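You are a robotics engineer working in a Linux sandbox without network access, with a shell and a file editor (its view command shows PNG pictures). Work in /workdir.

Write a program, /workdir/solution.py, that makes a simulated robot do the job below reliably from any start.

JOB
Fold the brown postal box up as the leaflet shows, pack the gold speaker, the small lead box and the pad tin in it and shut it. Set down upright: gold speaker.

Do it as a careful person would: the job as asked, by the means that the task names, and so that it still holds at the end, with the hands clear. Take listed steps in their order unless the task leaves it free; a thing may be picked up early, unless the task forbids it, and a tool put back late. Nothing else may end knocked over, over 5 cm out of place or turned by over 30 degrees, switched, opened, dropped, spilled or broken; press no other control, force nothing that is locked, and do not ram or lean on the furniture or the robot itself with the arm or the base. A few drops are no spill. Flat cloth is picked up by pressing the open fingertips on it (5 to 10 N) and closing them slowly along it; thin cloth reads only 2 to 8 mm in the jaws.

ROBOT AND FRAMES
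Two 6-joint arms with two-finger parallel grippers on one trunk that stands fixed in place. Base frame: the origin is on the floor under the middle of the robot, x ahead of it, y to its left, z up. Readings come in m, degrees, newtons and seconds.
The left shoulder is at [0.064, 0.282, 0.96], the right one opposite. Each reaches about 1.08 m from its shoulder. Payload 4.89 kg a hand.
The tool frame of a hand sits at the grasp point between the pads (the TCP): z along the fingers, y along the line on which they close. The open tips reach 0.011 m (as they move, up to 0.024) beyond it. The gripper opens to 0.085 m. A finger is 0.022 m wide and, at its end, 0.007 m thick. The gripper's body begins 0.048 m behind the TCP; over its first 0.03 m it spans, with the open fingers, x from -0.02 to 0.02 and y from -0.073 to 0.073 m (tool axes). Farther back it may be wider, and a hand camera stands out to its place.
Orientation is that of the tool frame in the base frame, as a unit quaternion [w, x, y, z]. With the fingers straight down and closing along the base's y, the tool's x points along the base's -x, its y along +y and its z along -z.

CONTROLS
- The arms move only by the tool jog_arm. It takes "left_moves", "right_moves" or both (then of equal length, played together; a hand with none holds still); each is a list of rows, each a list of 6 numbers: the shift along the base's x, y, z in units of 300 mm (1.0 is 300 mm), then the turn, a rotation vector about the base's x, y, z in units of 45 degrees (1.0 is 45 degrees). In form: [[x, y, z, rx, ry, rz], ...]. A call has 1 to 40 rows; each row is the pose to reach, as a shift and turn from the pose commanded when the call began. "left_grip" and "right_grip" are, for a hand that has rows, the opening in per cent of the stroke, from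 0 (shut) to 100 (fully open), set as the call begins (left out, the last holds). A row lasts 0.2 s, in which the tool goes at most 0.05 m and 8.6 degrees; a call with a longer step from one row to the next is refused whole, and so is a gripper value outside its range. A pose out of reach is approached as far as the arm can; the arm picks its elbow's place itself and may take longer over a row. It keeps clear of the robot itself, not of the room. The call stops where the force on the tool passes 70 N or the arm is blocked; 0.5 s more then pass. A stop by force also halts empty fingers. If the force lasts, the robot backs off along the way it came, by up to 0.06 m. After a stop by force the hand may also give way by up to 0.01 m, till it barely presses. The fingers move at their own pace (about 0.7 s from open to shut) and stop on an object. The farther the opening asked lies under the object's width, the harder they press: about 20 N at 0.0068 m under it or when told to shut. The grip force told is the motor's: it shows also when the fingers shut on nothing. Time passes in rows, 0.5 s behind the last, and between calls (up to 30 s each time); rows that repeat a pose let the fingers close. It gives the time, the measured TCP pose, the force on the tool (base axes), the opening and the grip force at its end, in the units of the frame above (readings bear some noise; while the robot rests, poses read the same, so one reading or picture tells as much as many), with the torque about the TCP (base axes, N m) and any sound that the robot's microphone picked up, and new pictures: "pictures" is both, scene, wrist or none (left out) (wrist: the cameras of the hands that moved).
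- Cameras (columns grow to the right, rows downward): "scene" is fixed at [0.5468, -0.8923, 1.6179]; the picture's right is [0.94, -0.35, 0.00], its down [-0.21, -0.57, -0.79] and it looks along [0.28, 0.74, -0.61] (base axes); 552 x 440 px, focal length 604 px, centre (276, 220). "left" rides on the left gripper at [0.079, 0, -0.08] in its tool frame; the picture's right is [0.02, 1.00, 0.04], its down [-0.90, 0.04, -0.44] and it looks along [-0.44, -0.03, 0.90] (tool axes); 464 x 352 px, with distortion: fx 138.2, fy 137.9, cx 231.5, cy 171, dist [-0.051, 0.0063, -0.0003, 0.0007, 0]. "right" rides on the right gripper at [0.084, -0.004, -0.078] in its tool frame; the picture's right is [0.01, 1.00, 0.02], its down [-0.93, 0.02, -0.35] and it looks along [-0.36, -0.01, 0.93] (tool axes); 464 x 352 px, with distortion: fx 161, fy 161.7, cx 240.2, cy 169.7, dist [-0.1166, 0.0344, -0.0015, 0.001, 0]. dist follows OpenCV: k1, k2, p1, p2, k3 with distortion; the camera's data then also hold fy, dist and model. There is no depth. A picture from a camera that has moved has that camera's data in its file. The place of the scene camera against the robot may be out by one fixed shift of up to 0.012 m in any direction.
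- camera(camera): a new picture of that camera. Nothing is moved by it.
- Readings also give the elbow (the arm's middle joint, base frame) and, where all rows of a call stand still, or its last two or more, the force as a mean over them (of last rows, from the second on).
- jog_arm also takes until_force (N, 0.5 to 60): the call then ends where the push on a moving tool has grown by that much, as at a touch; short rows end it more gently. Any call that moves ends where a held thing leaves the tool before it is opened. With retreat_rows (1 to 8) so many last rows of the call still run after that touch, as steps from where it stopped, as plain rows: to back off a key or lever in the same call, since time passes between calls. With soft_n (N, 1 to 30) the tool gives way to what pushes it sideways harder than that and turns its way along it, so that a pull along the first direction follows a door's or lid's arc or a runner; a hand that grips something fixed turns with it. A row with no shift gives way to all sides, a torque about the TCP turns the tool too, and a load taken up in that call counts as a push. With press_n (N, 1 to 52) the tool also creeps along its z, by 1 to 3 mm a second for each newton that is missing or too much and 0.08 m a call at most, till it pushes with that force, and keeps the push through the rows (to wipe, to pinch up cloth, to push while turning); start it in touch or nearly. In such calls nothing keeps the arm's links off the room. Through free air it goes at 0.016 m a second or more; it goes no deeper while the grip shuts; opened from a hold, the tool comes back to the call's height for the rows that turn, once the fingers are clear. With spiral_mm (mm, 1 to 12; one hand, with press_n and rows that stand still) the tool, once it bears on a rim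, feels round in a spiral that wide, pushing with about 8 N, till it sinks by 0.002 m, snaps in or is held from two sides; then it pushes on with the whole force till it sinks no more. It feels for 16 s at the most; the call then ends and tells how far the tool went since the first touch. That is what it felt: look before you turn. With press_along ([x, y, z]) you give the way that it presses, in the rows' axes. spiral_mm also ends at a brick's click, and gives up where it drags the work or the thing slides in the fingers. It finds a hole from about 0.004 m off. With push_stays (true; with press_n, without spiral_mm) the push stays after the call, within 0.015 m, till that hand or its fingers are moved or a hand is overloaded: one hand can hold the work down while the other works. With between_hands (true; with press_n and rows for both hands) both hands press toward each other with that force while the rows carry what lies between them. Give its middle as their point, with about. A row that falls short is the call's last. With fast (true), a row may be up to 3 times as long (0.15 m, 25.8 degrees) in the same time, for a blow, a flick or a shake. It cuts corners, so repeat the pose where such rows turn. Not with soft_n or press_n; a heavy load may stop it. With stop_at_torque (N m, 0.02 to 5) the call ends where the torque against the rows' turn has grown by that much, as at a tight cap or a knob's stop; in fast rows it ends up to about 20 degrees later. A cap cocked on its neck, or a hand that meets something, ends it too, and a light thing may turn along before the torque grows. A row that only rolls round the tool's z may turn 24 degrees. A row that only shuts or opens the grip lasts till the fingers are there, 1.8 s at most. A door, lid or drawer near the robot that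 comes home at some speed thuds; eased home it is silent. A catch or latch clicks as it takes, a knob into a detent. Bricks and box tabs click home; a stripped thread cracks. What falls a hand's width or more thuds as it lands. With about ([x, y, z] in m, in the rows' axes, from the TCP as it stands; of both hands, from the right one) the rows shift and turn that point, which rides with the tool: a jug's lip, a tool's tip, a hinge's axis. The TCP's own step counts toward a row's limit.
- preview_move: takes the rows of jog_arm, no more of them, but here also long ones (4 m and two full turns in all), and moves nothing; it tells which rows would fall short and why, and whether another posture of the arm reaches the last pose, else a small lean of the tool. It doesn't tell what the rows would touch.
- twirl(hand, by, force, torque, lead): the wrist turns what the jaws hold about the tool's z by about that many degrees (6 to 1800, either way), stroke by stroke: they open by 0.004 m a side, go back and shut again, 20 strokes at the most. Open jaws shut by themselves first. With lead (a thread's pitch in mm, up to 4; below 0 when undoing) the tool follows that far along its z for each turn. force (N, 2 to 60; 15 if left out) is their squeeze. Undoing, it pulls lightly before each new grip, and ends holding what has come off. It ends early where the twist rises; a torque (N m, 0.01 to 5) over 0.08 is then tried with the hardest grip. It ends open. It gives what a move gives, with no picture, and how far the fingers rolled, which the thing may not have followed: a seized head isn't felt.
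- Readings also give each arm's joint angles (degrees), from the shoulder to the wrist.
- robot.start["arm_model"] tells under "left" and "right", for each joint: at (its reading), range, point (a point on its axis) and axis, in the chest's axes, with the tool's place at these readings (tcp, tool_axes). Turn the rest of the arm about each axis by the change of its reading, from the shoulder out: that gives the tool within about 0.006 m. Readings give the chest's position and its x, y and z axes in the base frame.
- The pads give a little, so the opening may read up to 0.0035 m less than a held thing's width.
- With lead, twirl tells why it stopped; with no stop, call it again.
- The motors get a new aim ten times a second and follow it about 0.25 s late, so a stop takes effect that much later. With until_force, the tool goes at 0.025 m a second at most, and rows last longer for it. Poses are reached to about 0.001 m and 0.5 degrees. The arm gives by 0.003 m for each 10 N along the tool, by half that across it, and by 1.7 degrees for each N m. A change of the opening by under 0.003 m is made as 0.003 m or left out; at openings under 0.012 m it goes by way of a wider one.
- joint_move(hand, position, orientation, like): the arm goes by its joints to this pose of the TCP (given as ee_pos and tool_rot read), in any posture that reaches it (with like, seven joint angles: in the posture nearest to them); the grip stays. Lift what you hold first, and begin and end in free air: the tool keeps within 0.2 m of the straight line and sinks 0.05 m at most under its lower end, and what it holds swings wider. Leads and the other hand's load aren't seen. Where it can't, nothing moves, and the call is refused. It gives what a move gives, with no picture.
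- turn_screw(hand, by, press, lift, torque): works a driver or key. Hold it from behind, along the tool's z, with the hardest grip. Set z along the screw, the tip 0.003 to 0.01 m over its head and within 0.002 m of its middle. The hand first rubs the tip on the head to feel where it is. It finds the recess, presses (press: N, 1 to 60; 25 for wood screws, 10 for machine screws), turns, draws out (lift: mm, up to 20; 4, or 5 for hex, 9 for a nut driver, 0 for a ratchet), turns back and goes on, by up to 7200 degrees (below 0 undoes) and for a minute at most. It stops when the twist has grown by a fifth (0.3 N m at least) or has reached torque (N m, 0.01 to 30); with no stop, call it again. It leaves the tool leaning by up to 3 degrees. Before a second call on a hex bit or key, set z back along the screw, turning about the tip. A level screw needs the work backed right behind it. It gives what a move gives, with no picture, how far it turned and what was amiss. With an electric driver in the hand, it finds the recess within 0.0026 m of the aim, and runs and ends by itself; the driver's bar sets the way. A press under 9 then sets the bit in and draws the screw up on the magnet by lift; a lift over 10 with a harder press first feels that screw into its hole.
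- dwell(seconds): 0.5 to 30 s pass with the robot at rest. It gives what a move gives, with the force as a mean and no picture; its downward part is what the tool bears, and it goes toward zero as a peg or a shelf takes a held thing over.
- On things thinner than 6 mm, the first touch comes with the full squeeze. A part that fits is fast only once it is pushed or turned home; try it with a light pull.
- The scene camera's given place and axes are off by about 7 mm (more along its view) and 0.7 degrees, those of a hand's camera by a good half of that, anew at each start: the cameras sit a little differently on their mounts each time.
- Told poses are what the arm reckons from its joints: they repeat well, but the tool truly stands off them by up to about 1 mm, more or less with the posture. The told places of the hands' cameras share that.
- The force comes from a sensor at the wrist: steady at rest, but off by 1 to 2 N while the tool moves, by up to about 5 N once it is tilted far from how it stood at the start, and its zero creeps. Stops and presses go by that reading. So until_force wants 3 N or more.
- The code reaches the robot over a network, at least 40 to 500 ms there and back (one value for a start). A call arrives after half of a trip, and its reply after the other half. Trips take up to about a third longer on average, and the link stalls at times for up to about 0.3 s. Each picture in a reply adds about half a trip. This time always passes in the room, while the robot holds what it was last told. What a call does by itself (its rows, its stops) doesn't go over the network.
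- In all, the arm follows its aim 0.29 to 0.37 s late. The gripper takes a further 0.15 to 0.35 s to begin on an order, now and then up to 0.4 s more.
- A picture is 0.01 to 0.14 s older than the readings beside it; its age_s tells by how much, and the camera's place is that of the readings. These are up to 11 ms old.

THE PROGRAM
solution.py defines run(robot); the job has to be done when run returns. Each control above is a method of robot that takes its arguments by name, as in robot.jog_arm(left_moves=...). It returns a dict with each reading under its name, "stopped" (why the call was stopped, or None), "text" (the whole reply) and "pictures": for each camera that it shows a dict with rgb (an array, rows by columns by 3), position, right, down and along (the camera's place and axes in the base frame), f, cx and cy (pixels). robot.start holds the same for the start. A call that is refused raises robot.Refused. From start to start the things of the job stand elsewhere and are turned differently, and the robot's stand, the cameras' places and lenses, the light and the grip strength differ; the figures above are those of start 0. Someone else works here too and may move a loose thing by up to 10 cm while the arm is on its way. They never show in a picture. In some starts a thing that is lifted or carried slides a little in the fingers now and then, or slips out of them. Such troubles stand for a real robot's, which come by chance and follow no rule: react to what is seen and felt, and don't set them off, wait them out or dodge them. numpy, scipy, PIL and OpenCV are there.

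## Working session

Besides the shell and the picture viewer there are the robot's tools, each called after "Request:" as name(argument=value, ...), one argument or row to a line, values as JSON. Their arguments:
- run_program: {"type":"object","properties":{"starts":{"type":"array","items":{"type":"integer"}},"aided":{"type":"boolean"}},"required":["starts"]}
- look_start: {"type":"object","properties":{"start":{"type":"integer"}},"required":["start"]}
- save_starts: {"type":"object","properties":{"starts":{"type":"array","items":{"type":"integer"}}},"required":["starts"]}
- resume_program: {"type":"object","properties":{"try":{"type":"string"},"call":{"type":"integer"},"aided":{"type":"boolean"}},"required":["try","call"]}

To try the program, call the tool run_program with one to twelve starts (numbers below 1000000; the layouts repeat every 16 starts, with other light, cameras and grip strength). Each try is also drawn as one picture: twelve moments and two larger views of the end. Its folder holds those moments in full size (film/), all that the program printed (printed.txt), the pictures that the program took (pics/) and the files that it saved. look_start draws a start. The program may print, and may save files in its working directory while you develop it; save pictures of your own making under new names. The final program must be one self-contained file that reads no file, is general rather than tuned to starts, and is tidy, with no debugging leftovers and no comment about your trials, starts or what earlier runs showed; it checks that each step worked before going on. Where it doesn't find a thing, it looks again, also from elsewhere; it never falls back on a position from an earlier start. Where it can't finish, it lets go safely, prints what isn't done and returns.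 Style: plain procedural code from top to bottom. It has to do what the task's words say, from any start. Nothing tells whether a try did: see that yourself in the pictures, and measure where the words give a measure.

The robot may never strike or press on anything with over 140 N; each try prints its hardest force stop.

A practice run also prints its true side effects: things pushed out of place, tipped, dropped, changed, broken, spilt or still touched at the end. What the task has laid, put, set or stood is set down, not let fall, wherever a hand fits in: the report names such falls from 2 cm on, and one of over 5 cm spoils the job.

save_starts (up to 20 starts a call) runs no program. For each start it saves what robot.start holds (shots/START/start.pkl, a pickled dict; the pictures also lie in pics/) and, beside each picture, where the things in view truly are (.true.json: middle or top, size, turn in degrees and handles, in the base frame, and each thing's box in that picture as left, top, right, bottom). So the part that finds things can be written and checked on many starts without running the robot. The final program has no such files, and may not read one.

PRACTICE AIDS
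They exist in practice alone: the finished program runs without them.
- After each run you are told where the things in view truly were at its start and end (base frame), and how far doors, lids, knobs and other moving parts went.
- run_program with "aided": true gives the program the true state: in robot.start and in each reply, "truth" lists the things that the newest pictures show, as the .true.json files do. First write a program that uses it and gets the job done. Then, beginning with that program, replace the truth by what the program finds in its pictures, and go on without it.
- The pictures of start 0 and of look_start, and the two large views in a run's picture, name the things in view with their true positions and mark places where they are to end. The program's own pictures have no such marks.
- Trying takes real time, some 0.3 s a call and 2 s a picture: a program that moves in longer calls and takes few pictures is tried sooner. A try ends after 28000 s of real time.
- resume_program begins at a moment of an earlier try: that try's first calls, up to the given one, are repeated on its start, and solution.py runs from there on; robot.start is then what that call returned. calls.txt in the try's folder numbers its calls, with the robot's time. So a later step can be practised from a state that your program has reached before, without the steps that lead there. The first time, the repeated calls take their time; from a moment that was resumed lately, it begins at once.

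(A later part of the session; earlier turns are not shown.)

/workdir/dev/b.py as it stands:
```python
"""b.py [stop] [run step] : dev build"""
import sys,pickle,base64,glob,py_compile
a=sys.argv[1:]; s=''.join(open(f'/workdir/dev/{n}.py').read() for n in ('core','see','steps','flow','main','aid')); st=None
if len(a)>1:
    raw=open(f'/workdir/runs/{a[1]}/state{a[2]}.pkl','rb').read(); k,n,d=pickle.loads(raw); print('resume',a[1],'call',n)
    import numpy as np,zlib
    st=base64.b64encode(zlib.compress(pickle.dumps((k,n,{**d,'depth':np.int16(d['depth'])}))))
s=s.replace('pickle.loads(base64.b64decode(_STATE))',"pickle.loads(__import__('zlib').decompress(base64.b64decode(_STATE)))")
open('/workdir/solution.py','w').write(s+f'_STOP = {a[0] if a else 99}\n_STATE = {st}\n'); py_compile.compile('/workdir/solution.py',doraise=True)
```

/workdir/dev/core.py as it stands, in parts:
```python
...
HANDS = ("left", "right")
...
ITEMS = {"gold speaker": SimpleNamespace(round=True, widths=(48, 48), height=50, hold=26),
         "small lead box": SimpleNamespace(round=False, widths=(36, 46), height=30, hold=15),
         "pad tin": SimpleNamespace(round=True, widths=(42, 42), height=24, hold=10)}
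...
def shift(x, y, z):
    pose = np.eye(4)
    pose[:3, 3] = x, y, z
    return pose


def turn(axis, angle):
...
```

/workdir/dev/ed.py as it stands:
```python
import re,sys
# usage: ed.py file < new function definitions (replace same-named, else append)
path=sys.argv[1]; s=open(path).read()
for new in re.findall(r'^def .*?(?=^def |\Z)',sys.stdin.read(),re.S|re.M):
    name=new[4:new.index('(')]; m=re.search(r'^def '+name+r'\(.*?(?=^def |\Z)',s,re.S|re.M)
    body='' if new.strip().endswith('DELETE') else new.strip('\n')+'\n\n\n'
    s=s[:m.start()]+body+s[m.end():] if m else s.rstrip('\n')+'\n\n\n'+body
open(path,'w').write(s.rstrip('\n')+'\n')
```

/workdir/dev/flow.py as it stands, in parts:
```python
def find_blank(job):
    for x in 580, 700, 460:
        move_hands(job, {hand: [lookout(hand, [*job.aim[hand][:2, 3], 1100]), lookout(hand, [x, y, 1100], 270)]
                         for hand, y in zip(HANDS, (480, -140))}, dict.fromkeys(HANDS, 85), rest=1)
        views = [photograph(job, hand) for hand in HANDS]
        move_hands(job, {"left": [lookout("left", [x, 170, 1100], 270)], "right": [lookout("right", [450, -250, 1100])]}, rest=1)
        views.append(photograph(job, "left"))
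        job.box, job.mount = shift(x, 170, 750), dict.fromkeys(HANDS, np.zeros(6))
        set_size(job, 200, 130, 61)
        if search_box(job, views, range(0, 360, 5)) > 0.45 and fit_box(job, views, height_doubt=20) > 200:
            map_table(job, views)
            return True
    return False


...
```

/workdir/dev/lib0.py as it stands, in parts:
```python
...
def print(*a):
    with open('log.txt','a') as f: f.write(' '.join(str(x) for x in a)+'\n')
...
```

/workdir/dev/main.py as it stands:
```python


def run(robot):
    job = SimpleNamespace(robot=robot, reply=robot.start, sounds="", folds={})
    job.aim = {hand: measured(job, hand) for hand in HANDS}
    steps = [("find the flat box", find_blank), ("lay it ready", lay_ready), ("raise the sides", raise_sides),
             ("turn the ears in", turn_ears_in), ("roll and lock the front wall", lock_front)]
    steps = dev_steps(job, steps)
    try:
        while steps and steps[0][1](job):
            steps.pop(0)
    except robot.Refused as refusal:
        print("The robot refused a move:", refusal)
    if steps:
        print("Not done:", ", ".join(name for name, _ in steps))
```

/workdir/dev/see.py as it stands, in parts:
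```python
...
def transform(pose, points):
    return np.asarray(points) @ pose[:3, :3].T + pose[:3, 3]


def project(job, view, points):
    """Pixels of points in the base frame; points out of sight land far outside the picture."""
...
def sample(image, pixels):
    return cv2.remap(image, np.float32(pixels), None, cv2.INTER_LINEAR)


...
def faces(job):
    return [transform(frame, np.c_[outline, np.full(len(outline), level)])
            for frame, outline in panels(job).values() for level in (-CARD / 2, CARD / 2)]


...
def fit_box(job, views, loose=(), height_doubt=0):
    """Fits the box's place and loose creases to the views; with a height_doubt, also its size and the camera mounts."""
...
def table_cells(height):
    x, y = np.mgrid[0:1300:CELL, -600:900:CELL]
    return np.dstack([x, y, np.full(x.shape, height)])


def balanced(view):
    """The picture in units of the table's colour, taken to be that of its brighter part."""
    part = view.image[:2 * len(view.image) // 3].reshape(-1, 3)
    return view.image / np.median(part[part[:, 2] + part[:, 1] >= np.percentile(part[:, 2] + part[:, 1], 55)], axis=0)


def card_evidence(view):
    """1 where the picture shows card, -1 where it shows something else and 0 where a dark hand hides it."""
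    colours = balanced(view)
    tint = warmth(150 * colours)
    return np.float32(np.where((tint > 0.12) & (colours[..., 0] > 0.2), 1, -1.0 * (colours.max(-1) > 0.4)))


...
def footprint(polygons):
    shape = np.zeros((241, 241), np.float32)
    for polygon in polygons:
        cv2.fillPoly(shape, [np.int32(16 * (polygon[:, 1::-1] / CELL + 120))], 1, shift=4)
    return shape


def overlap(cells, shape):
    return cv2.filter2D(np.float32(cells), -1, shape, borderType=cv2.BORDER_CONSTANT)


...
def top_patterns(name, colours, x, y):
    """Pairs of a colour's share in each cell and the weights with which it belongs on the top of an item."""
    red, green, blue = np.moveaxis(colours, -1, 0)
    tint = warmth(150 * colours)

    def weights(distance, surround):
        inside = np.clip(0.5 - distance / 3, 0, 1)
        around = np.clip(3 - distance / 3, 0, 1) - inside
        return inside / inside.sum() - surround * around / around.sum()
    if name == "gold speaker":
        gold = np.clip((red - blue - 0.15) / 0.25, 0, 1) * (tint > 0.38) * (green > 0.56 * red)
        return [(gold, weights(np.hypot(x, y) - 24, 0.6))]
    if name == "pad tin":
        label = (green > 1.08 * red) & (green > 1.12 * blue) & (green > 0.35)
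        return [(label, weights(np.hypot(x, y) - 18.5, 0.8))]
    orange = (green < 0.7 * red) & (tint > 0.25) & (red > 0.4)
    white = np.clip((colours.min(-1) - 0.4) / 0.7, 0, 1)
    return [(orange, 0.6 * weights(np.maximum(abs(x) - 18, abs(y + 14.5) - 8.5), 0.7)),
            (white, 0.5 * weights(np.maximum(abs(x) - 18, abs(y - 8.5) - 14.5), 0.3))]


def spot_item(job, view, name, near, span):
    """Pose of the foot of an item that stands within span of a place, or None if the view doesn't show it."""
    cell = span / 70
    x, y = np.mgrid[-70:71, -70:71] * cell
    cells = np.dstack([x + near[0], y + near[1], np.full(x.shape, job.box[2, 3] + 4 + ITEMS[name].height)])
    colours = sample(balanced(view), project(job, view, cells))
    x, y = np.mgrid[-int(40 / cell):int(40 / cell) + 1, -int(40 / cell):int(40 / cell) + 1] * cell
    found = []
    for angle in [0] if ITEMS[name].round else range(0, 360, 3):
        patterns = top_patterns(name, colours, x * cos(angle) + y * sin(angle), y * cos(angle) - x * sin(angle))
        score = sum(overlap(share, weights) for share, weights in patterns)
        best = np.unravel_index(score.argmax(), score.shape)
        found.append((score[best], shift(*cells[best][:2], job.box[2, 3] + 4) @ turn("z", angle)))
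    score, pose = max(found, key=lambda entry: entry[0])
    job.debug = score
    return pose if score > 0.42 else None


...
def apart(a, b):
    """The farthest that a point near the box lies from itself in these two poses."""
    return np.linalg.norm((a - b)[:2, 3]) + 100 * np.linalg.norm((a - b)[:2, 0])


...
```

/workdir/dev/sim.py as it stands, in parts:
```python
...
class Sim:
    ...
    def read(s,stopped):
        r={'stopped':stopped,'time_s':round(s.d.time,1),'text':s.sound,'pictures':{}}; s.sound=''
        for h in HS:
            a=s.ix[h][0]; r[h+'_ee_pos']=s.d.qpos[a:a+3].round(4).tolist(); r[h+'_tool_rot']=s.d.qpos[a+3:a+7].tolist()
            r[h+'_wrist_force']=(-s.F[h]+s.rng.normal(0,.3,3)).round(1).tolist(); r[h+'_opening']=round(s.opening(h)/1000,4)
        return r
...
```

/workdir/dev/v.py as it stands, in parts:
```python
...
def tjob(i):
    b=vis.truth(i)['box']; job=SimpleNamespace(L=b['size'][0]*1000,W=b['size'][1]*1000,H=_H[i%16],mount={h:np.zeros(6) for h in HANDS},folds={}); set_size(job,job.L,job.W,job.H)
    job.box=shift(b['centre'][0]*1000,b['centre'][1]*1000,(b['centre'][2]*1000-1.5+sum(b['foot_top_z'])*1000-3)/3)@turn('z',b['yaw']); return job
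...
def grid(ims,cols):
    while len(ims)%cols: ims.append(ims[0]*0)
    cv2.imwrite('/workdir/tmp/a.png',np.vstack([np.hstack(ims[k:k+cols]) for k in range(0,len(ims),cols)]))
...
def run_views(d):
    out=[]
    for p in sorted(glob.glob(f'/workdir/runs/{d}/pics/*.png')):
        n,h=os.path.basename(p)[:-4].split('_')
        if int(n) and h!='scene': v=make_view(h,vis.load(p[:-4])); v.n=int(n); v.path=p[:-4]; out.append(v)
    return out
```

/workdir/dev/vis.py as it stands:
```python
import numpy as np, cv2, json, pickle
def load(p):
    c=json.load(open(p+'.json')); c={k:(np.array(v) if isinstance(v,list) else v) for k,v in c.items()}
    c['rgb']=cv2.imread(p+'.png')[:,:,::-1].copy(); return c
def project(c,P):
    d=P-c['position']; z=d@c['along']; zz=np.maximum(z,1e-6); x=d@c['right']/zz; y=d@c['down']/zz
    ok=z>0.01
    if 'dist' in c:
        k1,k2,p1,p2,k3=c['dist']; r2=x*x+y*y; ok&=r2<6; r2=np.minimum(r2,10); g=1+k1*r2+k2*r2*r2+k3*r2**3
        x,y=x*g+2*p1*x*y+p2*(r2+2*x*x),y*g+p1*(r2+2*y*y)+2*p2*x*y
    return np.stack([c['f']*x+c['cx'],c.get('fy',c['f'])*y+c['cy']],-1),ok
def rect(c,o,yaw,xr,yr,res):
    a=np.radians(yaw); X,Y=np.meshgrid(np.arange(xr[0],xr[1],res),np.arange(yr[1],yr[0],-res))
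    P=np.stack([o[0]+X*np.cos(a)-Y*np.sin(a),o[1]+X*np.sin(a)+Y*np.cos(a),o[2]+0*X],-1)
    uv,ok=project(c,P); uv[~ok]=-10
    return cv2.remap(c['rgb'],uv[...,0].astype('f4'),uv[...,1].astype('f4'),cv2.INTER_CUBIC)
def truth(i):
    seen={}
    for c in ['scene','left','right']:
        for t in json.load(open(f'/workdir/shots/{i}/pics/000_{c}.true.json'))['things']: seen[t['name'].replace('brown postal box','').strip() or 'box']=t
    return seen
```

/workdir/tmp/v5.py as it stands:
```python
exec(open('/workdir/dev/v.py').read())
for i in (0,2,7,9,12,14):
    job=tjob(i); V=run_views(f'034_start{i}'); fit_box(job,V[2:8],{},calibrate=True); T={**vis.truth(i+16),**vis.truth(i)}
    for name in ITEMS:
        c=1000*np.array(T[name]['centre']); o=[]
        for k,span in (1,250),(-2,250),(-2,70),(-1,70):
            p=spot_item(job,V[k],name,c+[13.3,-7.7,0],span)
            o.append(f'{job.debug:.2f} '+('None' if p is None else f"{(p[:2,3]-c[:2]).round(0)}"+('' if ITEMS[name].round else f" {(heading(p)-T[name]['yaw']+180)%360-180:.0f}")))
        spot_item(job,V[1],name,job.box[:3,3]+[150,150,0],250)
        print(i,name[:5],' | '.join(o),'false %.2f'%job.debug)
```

Request:
run_program(
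  starts=[0,7,14],
  aided=true,
)

```text
start 0: the program ran to its end; ended at 151 s after 89 calls; force stops 0; side effects: none; picture: runs/035_start0/film.png
truly, at the start (base frame, m): brown postal box middle [0.802, 0.245, 0.74], turned -25.0 degrees; gold speaker middle [0.851, -0.245, 0.768], turned 43.0 degrees; brown postal box inside top [0.803, 0.247, 0.741], turned -25.0 degrees; small lead box middle [0.845, -0.144, 0.758], turned -14.0 degrees; pad tin middle [0.846, -0.035, 0.755], turned 138.0 degrees; brown postal box left front ear middle [0.651, 0.217, 0.74], turned to -0.0 degrees (shut 90.0, open 0.0); brown postal box left side middle [0.689, 0.298, 0.74], turned to -0.0 degrees (shut 90.0, open 0.0); brown postal box left back ear middle [0.727, 0.38, 0.74], turned to 0.0 degrees (shut 90.0, open 0.0); brown postal box front wall middle [0.762, 0.16, 0.74], turned to -0.0 degrees (shut 90.0, open 0.0); brown postal box wall top middle [0.748, 0.129, 0.74], turned to 0.0 degrees (shut 90.0, open 0.0); brown postal box inner wall middle [0.734, 0.099, 0.74], turned to 0.0 degrees (shut 90.0, open 0.0); brown postal box left lid wing middle [0.779, 0.462, 0.74], turned to 0.0 degrees (shut 90.0, open 0.0); brown postal box back wall middle [0.842, 0.331, 0.74], turned to -0.0 degrees (shut 90.0, open 0.0); brown postal box lid middle [0.88, 0.412, 0.74], turned to -0.0 degrees (shut 90.0, open 0.0)
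truly, at the end (base frame, m): brown postal box middle [0.805, 0.245, 0.74], turned -25.0 degrees; gold speaker middle [0.851, -0.245, 0.768], turned 43.0 degrees; brown postal box inside top [0.806, 0.247, 0.742], turned -25.0 degrees; small lead box middle [0.845, -0.144, 0.758], turned -14.0 degrees; pad tin middle [0.846, -0.035, 0.755], turned 138.0 degrees; brown postal box left front ear middle [0.654, 0.217, 0.74], turned to 0.0 degrees (shut 90.0, open 0.0); brown postal box left side middle [0.692, 0.298, 0.74], turned to 0.0 degrees (shut 90.0, open 0.0); brown postal box front wall middle [0.765, 0.16, 0.74], turned to 0.0 degrees (shut 90.0, open 0.0); brown postal box wall top middle [0.751, 0.129, 0.74], turned to -0.0 degrees (shut 90.0, open 0.0); brown postal box left back ear middle [0.73, 0.38, 0.74], turned to -0.0 degrees (shut 90.0, open 0.0); brown postal box inner wall middle [0.737, 0.099, 0.74], turned to -0.0 degrees (shut 90.0, open 0.0); brown postal box back wall middle [0.845, 0.331, 0.74], turned to -0.0 degrees (shut 90.0, open 0.0); brown postal box left lid wing middle [0.783, 0.462, 0.74], turned to 0.0 degrees (shut 90.0, open 0.0); brown postal box right front ear middle [0.88, 0.111, 0.74], turned to 0.0 degrees (shut 90.0, open 0.0); brown postal box right side middle [0.918, 0.192, 0.74], turned to 0.0 degrees (shut 90.0, open 0.0); brown postal box lid middle [0.883, 0.411, 0.74], turned to 0.0 degrees (shut 90.0, open 0.0)
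truly, parts that move: brown postal box left front ear turns from 90 (shut) to 0 (open) degrees: -0 at the start, -0 to -0 on the way, 0 at the end; brown postal box left side turns from 90 (shut) to 0 (open) degrees: -0 at the start, -0 to -0 on the way, 0 at the end; brown postal box left back ear turns from 90 (shut) to 0 (open) degrees: 0 at the start, 0 to 0 on the way, -0 at the end; brown postal box front wall turns from 90 (shut) to 0 (open) degrees: -0 at the start, -0 to -0 on the way, 0 at the end; brown postal box wall top turns from 90 (shut) to 0 (open) degrees: 0 at the start, 0 to 0 on the way, -0 at the end; brown postal box inner wall turns from 90 (shut) to 0 (open) degrees: 0 at the start, 0 to 0 on the way, -0 at the end; brown postal box left lid wing turns from 90 (shut) to 0 (open) degrees: 0 at the start, 0 to 0 on the way, 0 at the end; brown postal box back wall turns from 90 (shut) to 0 (open) degrees: -0 at the start, -0 to -0 on the way, -0 at the end
Not done: lay it ready, raise the sides, turn the ears in, roll and lock the front wall, end

start 7: the program ran to its end; ended at 132 s after 93 calls; force stops 0; side effects: none; picture: runs/035_start7/film.png
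truly, at the start (base frame, m): brown postal box middle [0.567, 0.203, 0.734], turned -160.0 degrees; gold speaker middle [0.42, -0.053, 0.762], turned 83.0 degrees; brown postal box inside top [0.568, 0.202, 0.736], turned -160.0 degrees; small lead box middle [0.419, -0.131, 0.752], turned -157.0 degrees; pad tin middle [0.476, -0.195, 0.75], turned -88.0 degrees; brown postal box left front ear middle [0.651, 0.336, 0.734], turned to -0.0 degrees (shut 90.0, open 0.0); brown postal box lid flap middle [0.667, -0.07, 0.734], turned to -0.0 degrees (shut 90.0, open 0.0); brown postal box left side middle [0.684, 0.246, 0.734], turned to -0.0 degrees (shut 90.0, open 0.0); order tray middle [0.442, -0.134, 0.739], turned 24.0 degrees; brown postal box right lid wing middle [0.532, -0.025, 0.734], turned to 0.0 degrees (shut 90.0, open 0.0); brown postal box front wall middle [0.532, 0.299, 0.734], turned to -0.0 degrees (shut 90.0, open 0.0); brown postal box wall top middle [0.521, 0.332, 0.734], turned to 0.0 degrees (shut 90.0, open 0.0); brown postal box inner wall middle [0.509, 0.364, 0.734], turned to 0.0 degrees (shut 90.0, open 0.0); brown postal box lid middle [0.636, 0.017, 0.734], turned to -0.0 degrees (shut 90.0, open 0.0); brown postal box left back ear middle [0.717, 0.155, 0.734], turned to 0.0 degrees (shut 90.0, open 0.0); spray bottle middle [0.944, -0.308, 0.868], turned 75.0 degrees
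truly, at the end (base frame, m): brown postal box middle [0.532, 0.257, 0.735], turned -75.0 degrees; brown postal box inside top [0.533, 0.257, 0.736], turned -75.0 degrees; pad tin middle [0.476, -0.195, 0.75], turned -88.0 degrees; brown postal box lid middle [0.724, 0.308, 0.734], turned to 0.0 degrees (shut 90.0, open 0.0); brown postal box lid flap middle [0.813, 0.332, 0.735], turned to 0.0 degrees (shut 90.0, open 0.0); postal box leaflet middle [0.935, 0.066, 0.866], turned -104.0 degrees; brown postal box left lid wing middle [0.698, 0.416, 0.735], turned to 0.3 degrees (shut 90.0, open 0.0); brown postal box right lid wing middle [0.756, 0.201, 0.735], turned to 0.1 degrees (shut 90.0, open 0.0); brown postal box right back ear middle [0.657, 0.161, 0.735], turned to 0.0 degrees (shut 90.0, open 0.0); brown postal box back wall middle [0.63, 0.283, 0.735], turned to -0.0 degrees (shut 90.0, open 0.0); brown postal box left back ear middle [0.593, 0.401, 0.735], turned to 0.1 degrees (shut 90.0, open 0.0); brown postal box right side middle [0.564, 0.136, 0.735], turned to 0.0 degrees (shut 90.0, open 0.0); brown postal box left side middle [0.5, 0.377, 0.735], turned to 0.0 degrees (shut 90.0, open 0.0); brown postal box right front ear middle [0.471, 0.112, 0.735], turned to 0.0 degrees (shut 90.0, open 0.0); brown postal box front wall middle [0.433, 0.23, 0.735], turned to 0.0 degrees (shut 90.0, open 0.0); brown postal box left front ear middle [0.407, 0.352, 0.735], turned to 0.1 degrees (shut 90.0, open 0.0)
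truly, parts that move: brown postal box left front ear turns from 90 (shut) to 0 (open) degrees: -0 at the start, -0 to 0.1 on the way, 0.1 at the end; brown postal box lid flap turns from 90 (shut) to 0 (open) degrees: -0 at the start, -0 to -0 on the way, 0 at the end; brown postal box left side turns from 90 (shut) to 0 (open) degrees: -0 at the start, -0 to -0 on the way, 0 at the end; brown postal box right lid wing turns from 90 (shut) to 0 (open) degrees: 0 at the start, 0 to 0.1 on the way, 0.1 at the end; brown postal box front wall turns from 90 (shut) to 0 (open) degrees: -0 at the start, -0 to -0 on the way, 0 at the end; brown postal box wall top turns from 90 (shut) to 0 (open) degrees: 0 at the start, 0 to 0 on the way, -0 at the end; brown postal box inner wall turns from 90 (shut) to 0 (open) degrees: 0 at the start, 0 to 0 on the way, 0 at the end; brown postal box lid turns from 90 (shut) to 0 (open) degrees: -0 at the start, -0 to -0 on the way, 0 at the end
Not done: lay it ready, raise the sides, turn the ears in, roll and lock the front wall, end

start 14: the program ran to its end; ended at 115 s after 78 calls; force stops 0; side effects: none; picture: runs/035_start14/film.png
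truly, at the start (base frame, m): brown postal box middle [0.379, 0.193, 0.743], turned -85.0 degrees; gold speaker middle [0.316, -0.17, 0.77], turned -6.0 degrees; brown postal box inside top [0.38, 0.193, 0.744], turned -85.0 degrees; small lead box middle [0.386, -0.154, 0.76], turned 2.0 degrees; pad tin middle [0.439, -0.115, 0.757], turned 21.0 degrees; spray bottle middle [0.877, -0.131, 0.876], turned -55.0 degrees; brown postal box left lid wing middle [0.547, 0.325, 0.743], turned to 0.0 degrees (shut 90.0, open 0.0); brown postal box lid middle [0.553, 0.207, 0.743], turned to -0.0 degrees (shut 90.0, open 0.0); brown postal box lid flap middle [0.634, 0.214, 0.743], turned to -0.0 degrees (shut 90.0, open 0.0); brown postal box left back ear middle [0.454, 0.33, 0.743], turned to 0.0 degrees (shut 90.0, open 0.0); brown postal box back wall middle [0.469, 0.2, 0.743], turned to -0.0 degrees (shut 90.0, open 0.0); postal box leaflet middle [0.865, 0.26, 0.874], turned -86.0 degrees; brown postal box left side middle [0.368, 0.323, 0.743], turned to -0.0 degrees (shut 90.0, open 0.0); brown postal box right lid wing middle [0.566, 0.09, 0.743], turned to 0.0 degrees (shut 90.0, open 0.0); order tray middle [0.383, -0.135, 0.747], turned 114.0 degrees; brown postal box right back ear middle [0.476, 0.07, 0.743], turned to 0.0 degrees (shut 90.0, open 0.0)
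truly, at the end (base frame, m): brown postal box middle [0.379, 0.193, 0.743], turned -85.0 degrees; gold speaker middle [0.316, -0.17, 0.77], turned -6.0 degrees; brown postal box inside top [0.38, 0.193, 0.744], turned -85.0 degrees; small lead box middle [0.386, -0.154, 0.76], turned 2.0 degrees; pad tin middle [0.439, -0.115, 0.757], turned 21.0 degrees; brown postal box wall top middle [0.256, 0.183, 0.743], turned to -0.0 degrees (shut 90.0, open 0.0); brown postal box front wall middle [0.289, 0.185, 0.743], turned to 0.0 degrees (shut 90.0, open 0.0); brown postal box inner wall middle [0.223, 0.18, 0.743], turned to -0.0 degrees (shut 90.0, open 0.0); brown postal box left front ear middle [0.281, 0.316, 0.743], turned to 0.0 degrees (shut 90.0, open 0.0); brown postal box left side middle [0.368, 0.323, 0.743], turned to 0.0 degrees (shut 90.0, open 0.0); brown postal box right front ear middle [0.302, 0.056, 0.743], turned to 0.0 degrees (shut 90.0, open 0.0); brown postal box right side middle [0.39, 0.063, 0.743], turned to 0.0 degrees (shut 90.0, open 0.0); brown postal box left back ear middle [0.454, 0.33, 0.743], turned to 0.0 degrees (shut 90.0, open 0.0); brown postal box back wall middle [0.469, 0.2, 0.743], turned to -0.0 degrees (shut 90.0, open 0.0); brown postal box right back ear middle [0.476, 0.07, 0.743], turned to 0.0 degrees (shut 90.0, open 0.0); brown postal box left lid wing middle [0.547, 0.325, 0.743], turned to 0.1 degrees (shut 90.0, open 0.0)
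truly, parts that move: brown postal box left lid wing turns from 90 (shut) to 0 (open) degrees: 0 at the start, 0 to 0.1 on the way, 0.1 at the end; brown postal box lid turns from 90 (shut) to 0 (open) degrees: -0 at the start, -0 to -0 on the way, 0 at the end; brown postal box lid flap turns from 90 (shut) to 0 (open) degrees: -0 at the start, -0 to -0 on the way, 0 at the end; brown postal box left back ear turns from 90 (shut) to 0 (open) degrees: 0 at the start, 0 to 0 on the way, 0 at the end; brown postal box back wall turns from 90 (shut) to 0 (open) degrees: -0 at the start, -0 to -0 on the way, -0 at the end; brown postal box left side turns from 90 (shut) to 0 (open) degrees: -0 at the start, -0 to -0 on the way, 0 at the end; brown postal box right lid wing turns from 90 (shut) to 0 (open) degrees: 0 at the start, 0 to 0 on the way, 0 at the end; brown postal box right back ear turns from 90 (shut) to 0 (open) degrees: 0 at the start, 0 to 0 on the way, 0 at the end
Not done: lay it ready, raise the sides, turn the ears in, roll and lock the front wall, end
```

```bash
cd /workdir && for s in 0 7 14; do python3 dev/l.py 035_start$s | cut -c1-1100 | head -8; done
```

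```text
##### 035_start0
== 0 find the flat box call 0
1 find_blank 3.8 L o85.1 R o85.1 > []; L R #S 0.78 [-12,-5,12,0.0] #F 711 [-3,-2,-1,0.1] 190.6 128.2 60.0
== 1 lay it ready call 5
6 drag 14.1 L o0.0 R o0.0
7 press 15.8 L [0,1,3]; L [-2,1,8] e[0,1,4]; L [-2,1,10] e[1,1,6]; R [2,0,4]; R [1,0,7] e[0,0,4]; R [0,-1,11] e[0,0,6] > [-4,-2,-1,0.1] #S 0.02 [-23,505,-1,-38.9] #F 0 [-23,505,-1,-38.9] 190.6 128.2 60.0
15 drag 28.5 L R > [-23,505,-1,-38.9] #S 0.80 [2,0,-1,0.1] #F 307 [-2,2,-1,0.2] 190.6 128.2 60.0; L o0.0 R o0.0

##### 035_start7
== 0 find the flat box call 0
1 find_blank 3.7 L o85.2 R o85.2 > []; L R #S 0.84 [-2,-8,18,-0.0] #F 921 [-2,3,2,0.0] 186.6 141.4 62.1
== 1 lay it ready call 5
6 drag 13.8 L o0.0 R o0.0
7 press 15.2 L; L [-2,1,9] e[-1,1,4]; R; R [-2,-1,9] e[0,0,4] > [-2,3,2,0.0] #S 0.64 [3,7,2,0.0] #F 150 [2,2,2,0.1] 186.6 141.4 62.1
13 drag 26.9 L [1,2,9] e[1,1,4] R [-5,-4,10] e[0,0,4]; L R > [-36,-27,1,36.1] #S 0.95 [2,5,1,0.1] #F 562 [1,2,1,0.3] 186.6 141.4 62.1; L o0.0 R o0.0

##### 035_start14
== 0 find the flat box call 0
1 find_blank 3.8 L o85.2 R o85.2 > [] switch8; L R #S 0.77 [-4,2,8,-0.0] #F 947 [0,0,-3,-0.3] 201.5 120.3 59.5
== 1 lay it ready call 5
6 drag 14.3 L o0.0 R o0.0
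7 press 15.9 L [-2,0,9] e[0,1,3]; R [-1,-2,8] e[0,0,3]; R [-2,-2,10] e[0,0,4] > [0,0,-3,-0.3] #S 0.06 [-179,182,-3,-21.3] #F 1 [-175,181,-3,-21.6] 201.5 120.3 59.5
12 drag 22.5 L e[67,-52,-34] R e[27,-32,-34] left hand out of reach, approached as far as the arm can: row 10 (row 10: the arm would meet the other arm; short by 0.011 m and 1.0 degrees) stops so far: 1 stopped in row 11 (left hand): the arm was blocked (arm near the other arm); the commanded pose is now the measured one > [-175,181,-3,-21.6] #S 0.84 [6,2,-3,-0.6] #F 397 [1,-0,-3,-0.3] 201.5 120.3 59.5; L o0.0 R o0.0 stops so far: 1
```

```bash
cd /workdir && python3 - <<'P'
exec(open('/workdir/dev/v.py').read())
ims=[]
for i in 0,7,14:
    V=run_views(f'035_start{i}')[:7]
    for h in HANDS:
        o=[]
        for v in V:
            if v.hand!=h: continue
            part=v.image.reshape(-1,3); b=part[:,2]; o.append(np.median(part[b>=np.percentile(b,90)],axis=0).astype(int))
        print(i,h,*o)
    ims+=[np.uint8(v.image[:,:,::-1]) for v in V[3:6]]
grid(ims,3)
P
```

```text
0 left [225 242 248] [237 254 255] [218 236 243] [252 255 255]
0 right [211 231 247] [190 212 224] [203 223 240]
7 left [166 186 206] [158 173 189] [148 166 184] [161 182 201]
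7 right [173 210 210] [155 194 197] [182 228 230]
14 left [215 231 239] [198 213 221] [183 198 208] [223 239 251]
14 right [188 203 189] [159 173 164] [168 181 171]
```

View /workdir/tmp/a.png

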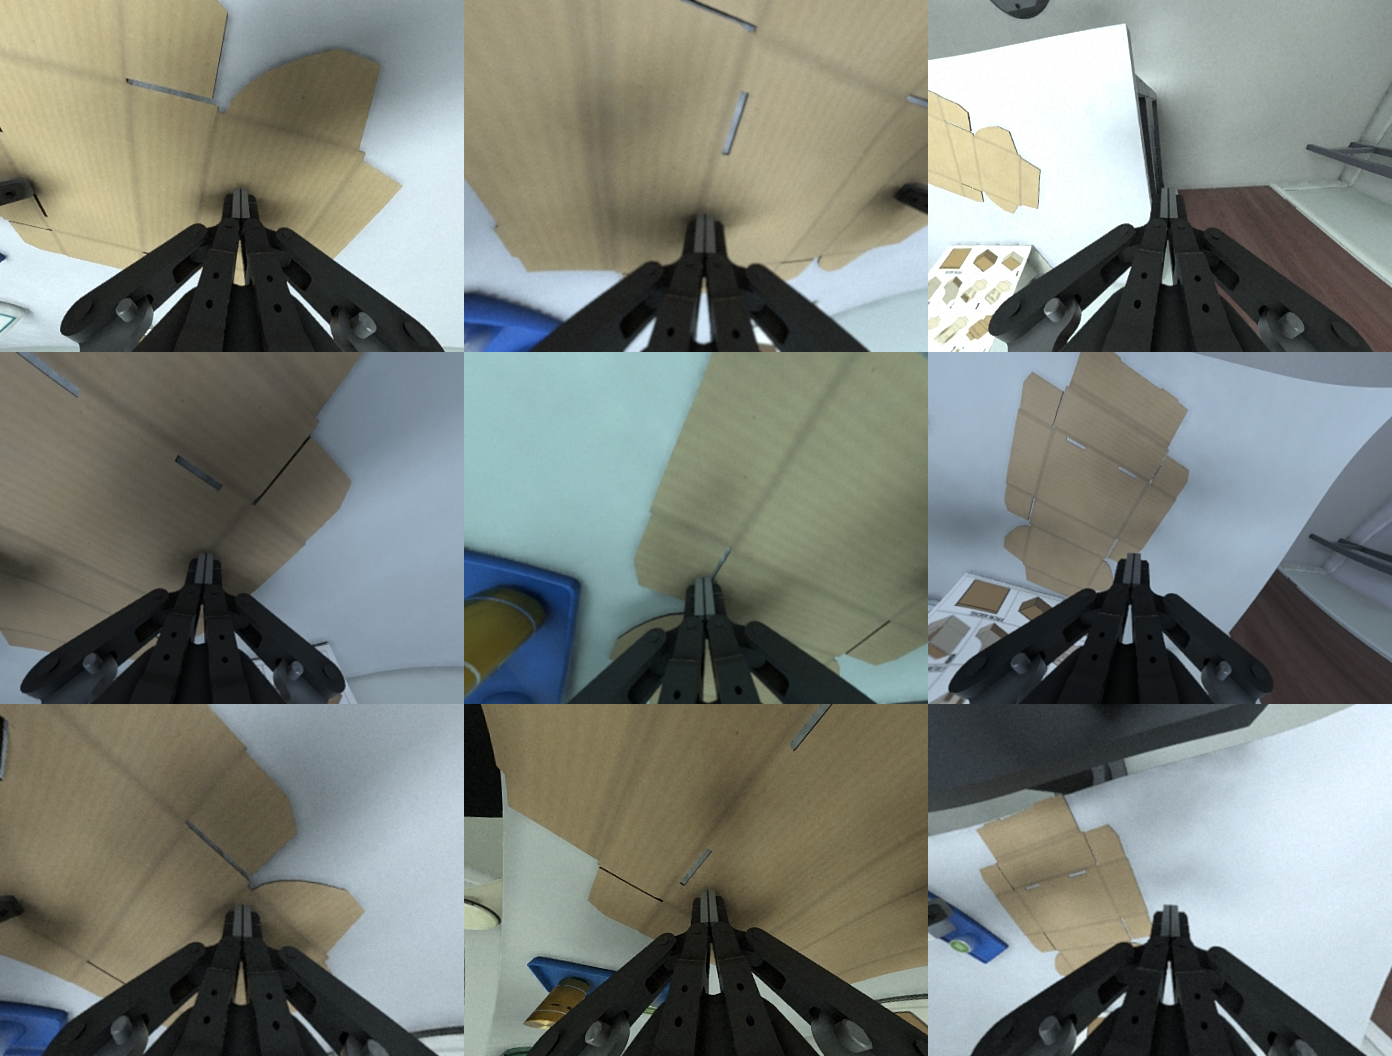

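```bash
cd /workdir && python3 dev/ed.py dev/see.py <<'P'
def make_view(job, hand, picture):
    """The picture with its camera's data; colours are in units of the table's, the brighter part of the first picture."""
    pose = shift(*1000 * np.array(picture["position"]))
    pose[:3, :3] = Rotation.from_matrix(np.transpose([picture["right"], picture["down"], picture["along"]])).as_matrix()
    image = np.float32(picture["rgb"])
    part = image[:2 * len(image) // 3].reshape(-1, 3)
    light = part[:, 1] + part[:, 2]
    white = job.white.setdefault(hand, np.median(part[light >= np.percentile(light, 55)], axis=0))
    return SimpleNamespace(hand=hand, pose=pose, image=image, colours=image / white, dist=picture.get("dist", [0] * 5),
                           focal=np.array([picture["f"], picture.get("fy", picture["f"])]),
                           centre=np.array([picture["cx"], picture["cy"]]) - 0.5)
def photograph(job, hand):
    return make_view(job, hand, job.robot.camera(camera=hand)["pictures"][hand])
def balanced(): DELETE
def search_box(job, views, turns, span):
    """Moves the model, by span at most, to where it best covers the card seen; tells how much of it is covered."""
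    cells = table_cells(job.box[2, 3])
    seen = np.clip(sum(sample(card_evidence(view), project(job, view, cells)) for view in views), -1, 1)
    eye = views[0].pose[:3, 3] - job.box[:3, 3]
    start, found = job.box, []
    for angle in turns:
        job.box = start @ turn("z", angle)
        polygons = [p - start[:3, 3] for p in faces(job)]
        shape = footprint([eye + (p - eye) * eye[2] / np.maximum(eye[2] - p[:, 2:], 50) for p in polygons])
        score = overlap(seen, 1.5 * shape - 0.5 * cv2.dilate(shape, np.ones((7, 7))))
        score[np.linalg.norm(cells - start[:3, 3], axis=-1) > span] = -np.inf
        best = np.unravel_index(score.argmax(), score.shape)
        found.append((score[best] / shape.sum(), shift(*cells[best] - start[:3, 3]) @ job.box))
    score, job.box = max(found + [(0.25, start)], key=lambda entry: entry[0])
    return score
def locate(job, views, loose=()):
    """Finds the box anew and tells how far it has moved."""
    before = job.box
    if search_box(job, views, range(-45, 46, 3), 150) <= 0.25:
        return np.inf
    fit_box(job, views, loose)
    return apart(before, job.box)
P
sed -i 's/balanced(view)/view.colours/' dev/see.py
sed -i 's/range(0, 360, 5)) > 0.45/range(0, 360, 5), 700) > 0.45/' dev/flow.py
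sed -i 's/folds={})/folds={}, white={})/' dev/main.py
python3 - <<'P'
s=open('/workdir/dev/v.py').read()
s=s.replace("    out=[]\n","    out=[]; J=SimpleNamespace(white={})\n").replace("v=make_view(h,","v=make_view(J,h,")
s+='def balanced(v): return v.colours\n'
open('/workdir/dev/v.py','w').write(s)
P
cat > tmp/v7.py <<'P'
exec(open('/workdir/dev/v.py').read())
ims=[]
for i in (0,2,7,9,12,14):
    job=tjob(i); V=run_views(f'034_start{i}'); fit_box(job,V[2:8],height_doubt=.5); T={**vis.truth(i+16),**vis.truth(i)}
    for k in -2,-1:
      for name in ITEMS:
        c=1000*np.array(T[name]['centre']); x,y=np.mgrid[-50:50:.5,-50:50:.5]
        P=transform(shift(c[0],c[1],1000*T[name]['foot_top_z'][1])@turn('z',T[name]['yaw']),np.dstack([x,y,0*x]))
        col=sample(V[k].colours,project(job,V[k],P)); ims.append(np.uint8(np.clip(col[:,:,::-1]*200,0,255)))
        if name[0]=='s': print(i,k,np.median(col[80:120,62:78].reshape(-1,3),axis=0),np.median(col[80:120,100:135].reshape(-1,3),axis=0),'card',sample(V[7].colours,project(job,V[7],job.box[None,None,:3,3]))[0,0],'gold',g)
        if name[0]=='g': g=np.percentile(col[75:125,75:125].reshape(-1,3),[10,50],axis=0).ravel()
grid(ims,6)
P
python3 tmp/v7.py
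```

```text
0 -2 [0.83 0.56 0.35] [1.09 1.06 1.  ] card [1.16 1.01 0.77] gold [0.61 0.48 0.17 0.69 0.54 0.2 ]
0 -1 [0.83 0.58 0.39] [1.11 1.06 0.99] card [1.16 1.01 0.77] gold [0.61 0.49 0.18 0.65 0.51 0.2 ]
2 -2 [0.94 0.61 0.4 ] [1.14 1.09 1.04] card [1.07 0.9  0.69] gold [0.64 0.49 0.18 0.7  0.53 0.21]
2 -1 [0.84 0.54 0.36] [0.95 0.92 0.89] card [1.07 0.9  0.69] gold [0.69 0.52 0.2  0.72 0.55 0.23]
7 -2 [0.97 0.63 0.44] [1.16 1.12 1.12] card [1.1  0.94 0.75] gold [0.83 0.64 0.27 1.07 0.83 0.38]
7 -1 [0.71 0.5  0.4 ] [0.88 0.85 0.84] card [1.1  0.94 0.75] gold [0.71 0.55 0.23 0.79 0.61 0.26]
9 -2 [1.09 0.8  0.59] [1.41 1.35 1.26] card [1.13 1.   0.77] gold [0.8  0.64 0.25 0.92 0.74 0.3 ]
9 -1 [1.03 0.75 0.54] [1.29 1.22 1.13] card [1.13 1.   0.77] gold [0.24 0.25 0.25 0.26 0.28 0.27]
12 -2 [0.77 0.49 0.3 ] [1.   0.97 0.94] card [0.81 0.7  0.52] gold [0.6  0.46 0.15 0.64 0.5  0.17]
12 -1 [0.69 0.46 0.3 ] [0.78 0.76 0.73] card [0.81 0.7  0.52] gold [0.62 0.48 0.17 0.64 0.5  0.18]
14 -2 [0.89 0.55 0.38] [1.09 1.03 1.  ] card [0.87 0.72 0.58] gold [0.64 0.47 0.17 0.83 0.62 0.26]
14 -1 [0.7  0.46 0.34] [0.92 0.88 0.85] card [0.87 0.72 0.58] gold [0.55 0.4  0.15 0.64 0.47 0.19]
```

View /workdir/tmp/a.png

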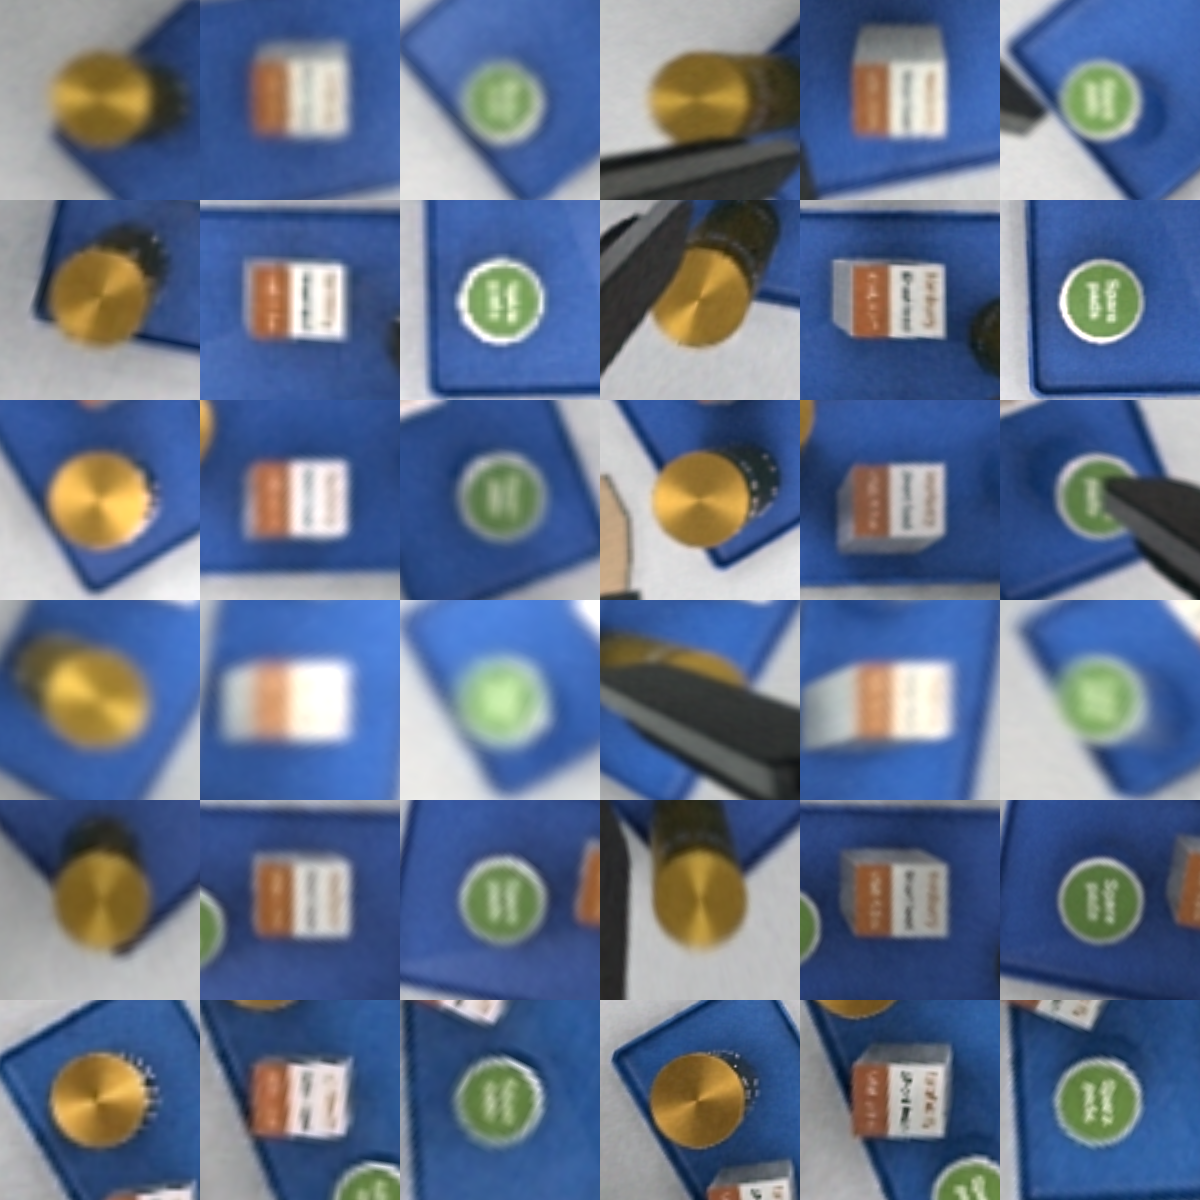

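```bash
cd /workdir && python3 - <<'P'
s=open('dev/see.py').read()
s=s.replace('orange = (green < 0.7 * red) & (tint > 0.25) & (red > 0.4)','orange = (green < 0.8 * red) & (red - green > 0.9 * (green - blue)) & (red > 0.5)')
s=s.replace('(orange, 0.6 * weights(','(orange, weights(').replace('(white, 0.5 * weights(','(white, weights(')
s=s.replace('white = np.clip((colours.min(-1) - 0.4) / 0.7, 0, 1)','white = np.clip((colours.min(-1) - 0.4) / 0.6, 0, 1)')
s=s.replace('score = sum(overlap(share, weights) for share, weights in patterns)','score = np.prod([overlap(share, weights).clip(0) for share, weights in patterns], axis=0) ** (1 / len(patterns))')
open('dev/see.py','w').write(s)
s=open('tmp/v5.py').read().replace('{},calibrate=True','height_doubt=.5'); open('tmp/v5.py','w').write(s)
P
python3 tmp/v5.py; python3 dev/b.py
```

```text
0 gold  0.70 [-1. -1.] | 0.70 [-1.  3.] | 0.70 [-4. -2.] | 0.83 [-2.  0.] false 0.00
0 small 0.83 [-1. -1.] 5 | 0.83 [-1. -1.] 5 | 0.85 [-2. -1.] 2 | 0.86 [ 0. -1.] -1 false 0.00
0 pad t 0.80 [-1. -1.] | 0.83 [-1. -1.] | 0.81 [-1.  0.] | 0.88 [1. 0.] false 0.00
2 gold  0.73 [-1. -1.] | 0.74 [-1. -1.] | 0.76 [-2. -1.] | 0.79 [-2.  0.] false 0.00
2 small 0.00 None | 0.89 [-1. -1.] 3 | 0.88 [-1. -1.] 0 | 0.82 [-1. -1.] 0 false 0.62
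2 pad t 0.79 [-1. -1.] | 0.82 [-1. -1.] | 0.87 [-1. -1.] | 0.87 [-1. -1.] false 0.00
7 gold  0.61 [-1. -1.] | 0.69 [-1. -1.] | 0.68 [-1. -2.] | 0.81 [-1. -1.] false 0.00
7 small 0.79 [3. 3.] 4 | 0.88 [-1. -1.] -2 | 0.91 [1. 0.] 1 | 0.79 [-1.  0.] 1 false 0.61
7 pad t 0.75 [-1.  3.] | 0.87 [ 3. -1.] | 0.90 [2. 0.] | 0.67 [0. 0.] false 0.00
9 gold  0.61 [-5. -1.] | 0.65 [-5.  3.] | 0.65 [-6. -1.] | 0.04 None false 0.00
9 small 0.69 [-1. -1.] 1 | 0.74 [-1. -1.] -2 | 0.74 [ 0. -1.] -2 | 0.84 [ 1. -1.] 1 false 0.00
9 pad t 0.88 [-1. -1.] | 0.86 [-1. -1.] | 0.90 [-1.  1.] | 0.91 [0. 0.] false 0.00
12 gold  0.62 [-1. -4.] | 0.71 [-1. -1.] | 0.70 [-2.  1.] | 0.83 [-3.  0.] false 0.00
12 small 0.00 None | 0.82 [ 3. -1.] 0 | 0.84 [1. 1.] 0 | 0.66 [1. 0.] 0 false 0.00
12 pad t 0.83 [-1. -1.] | 0.89 [ 3. -1.] | 0.93 [ 1. -1.] | 0.91 [ 1. -2.] false 0.00
14 gold  0.56 [ 6. -1.] | 0.68 [-1. -1.] | 0.68 [-3. -1.] | 0.80 [-1. -2.] false 0.00
14 small 0.88 [ 3. -1.] -2 | 0.89 [-1. -1.] 1 | 0.87 [-1.  0.] 1 | 0.79 [-1. -1.] 1 false 0.23
14 pad t 0.84 [ 3. -1.] | 0.86 [-1. -1.] | 0.92 [ 0. -1.] | 0.89 [ 0. -1.] false 0.00
```

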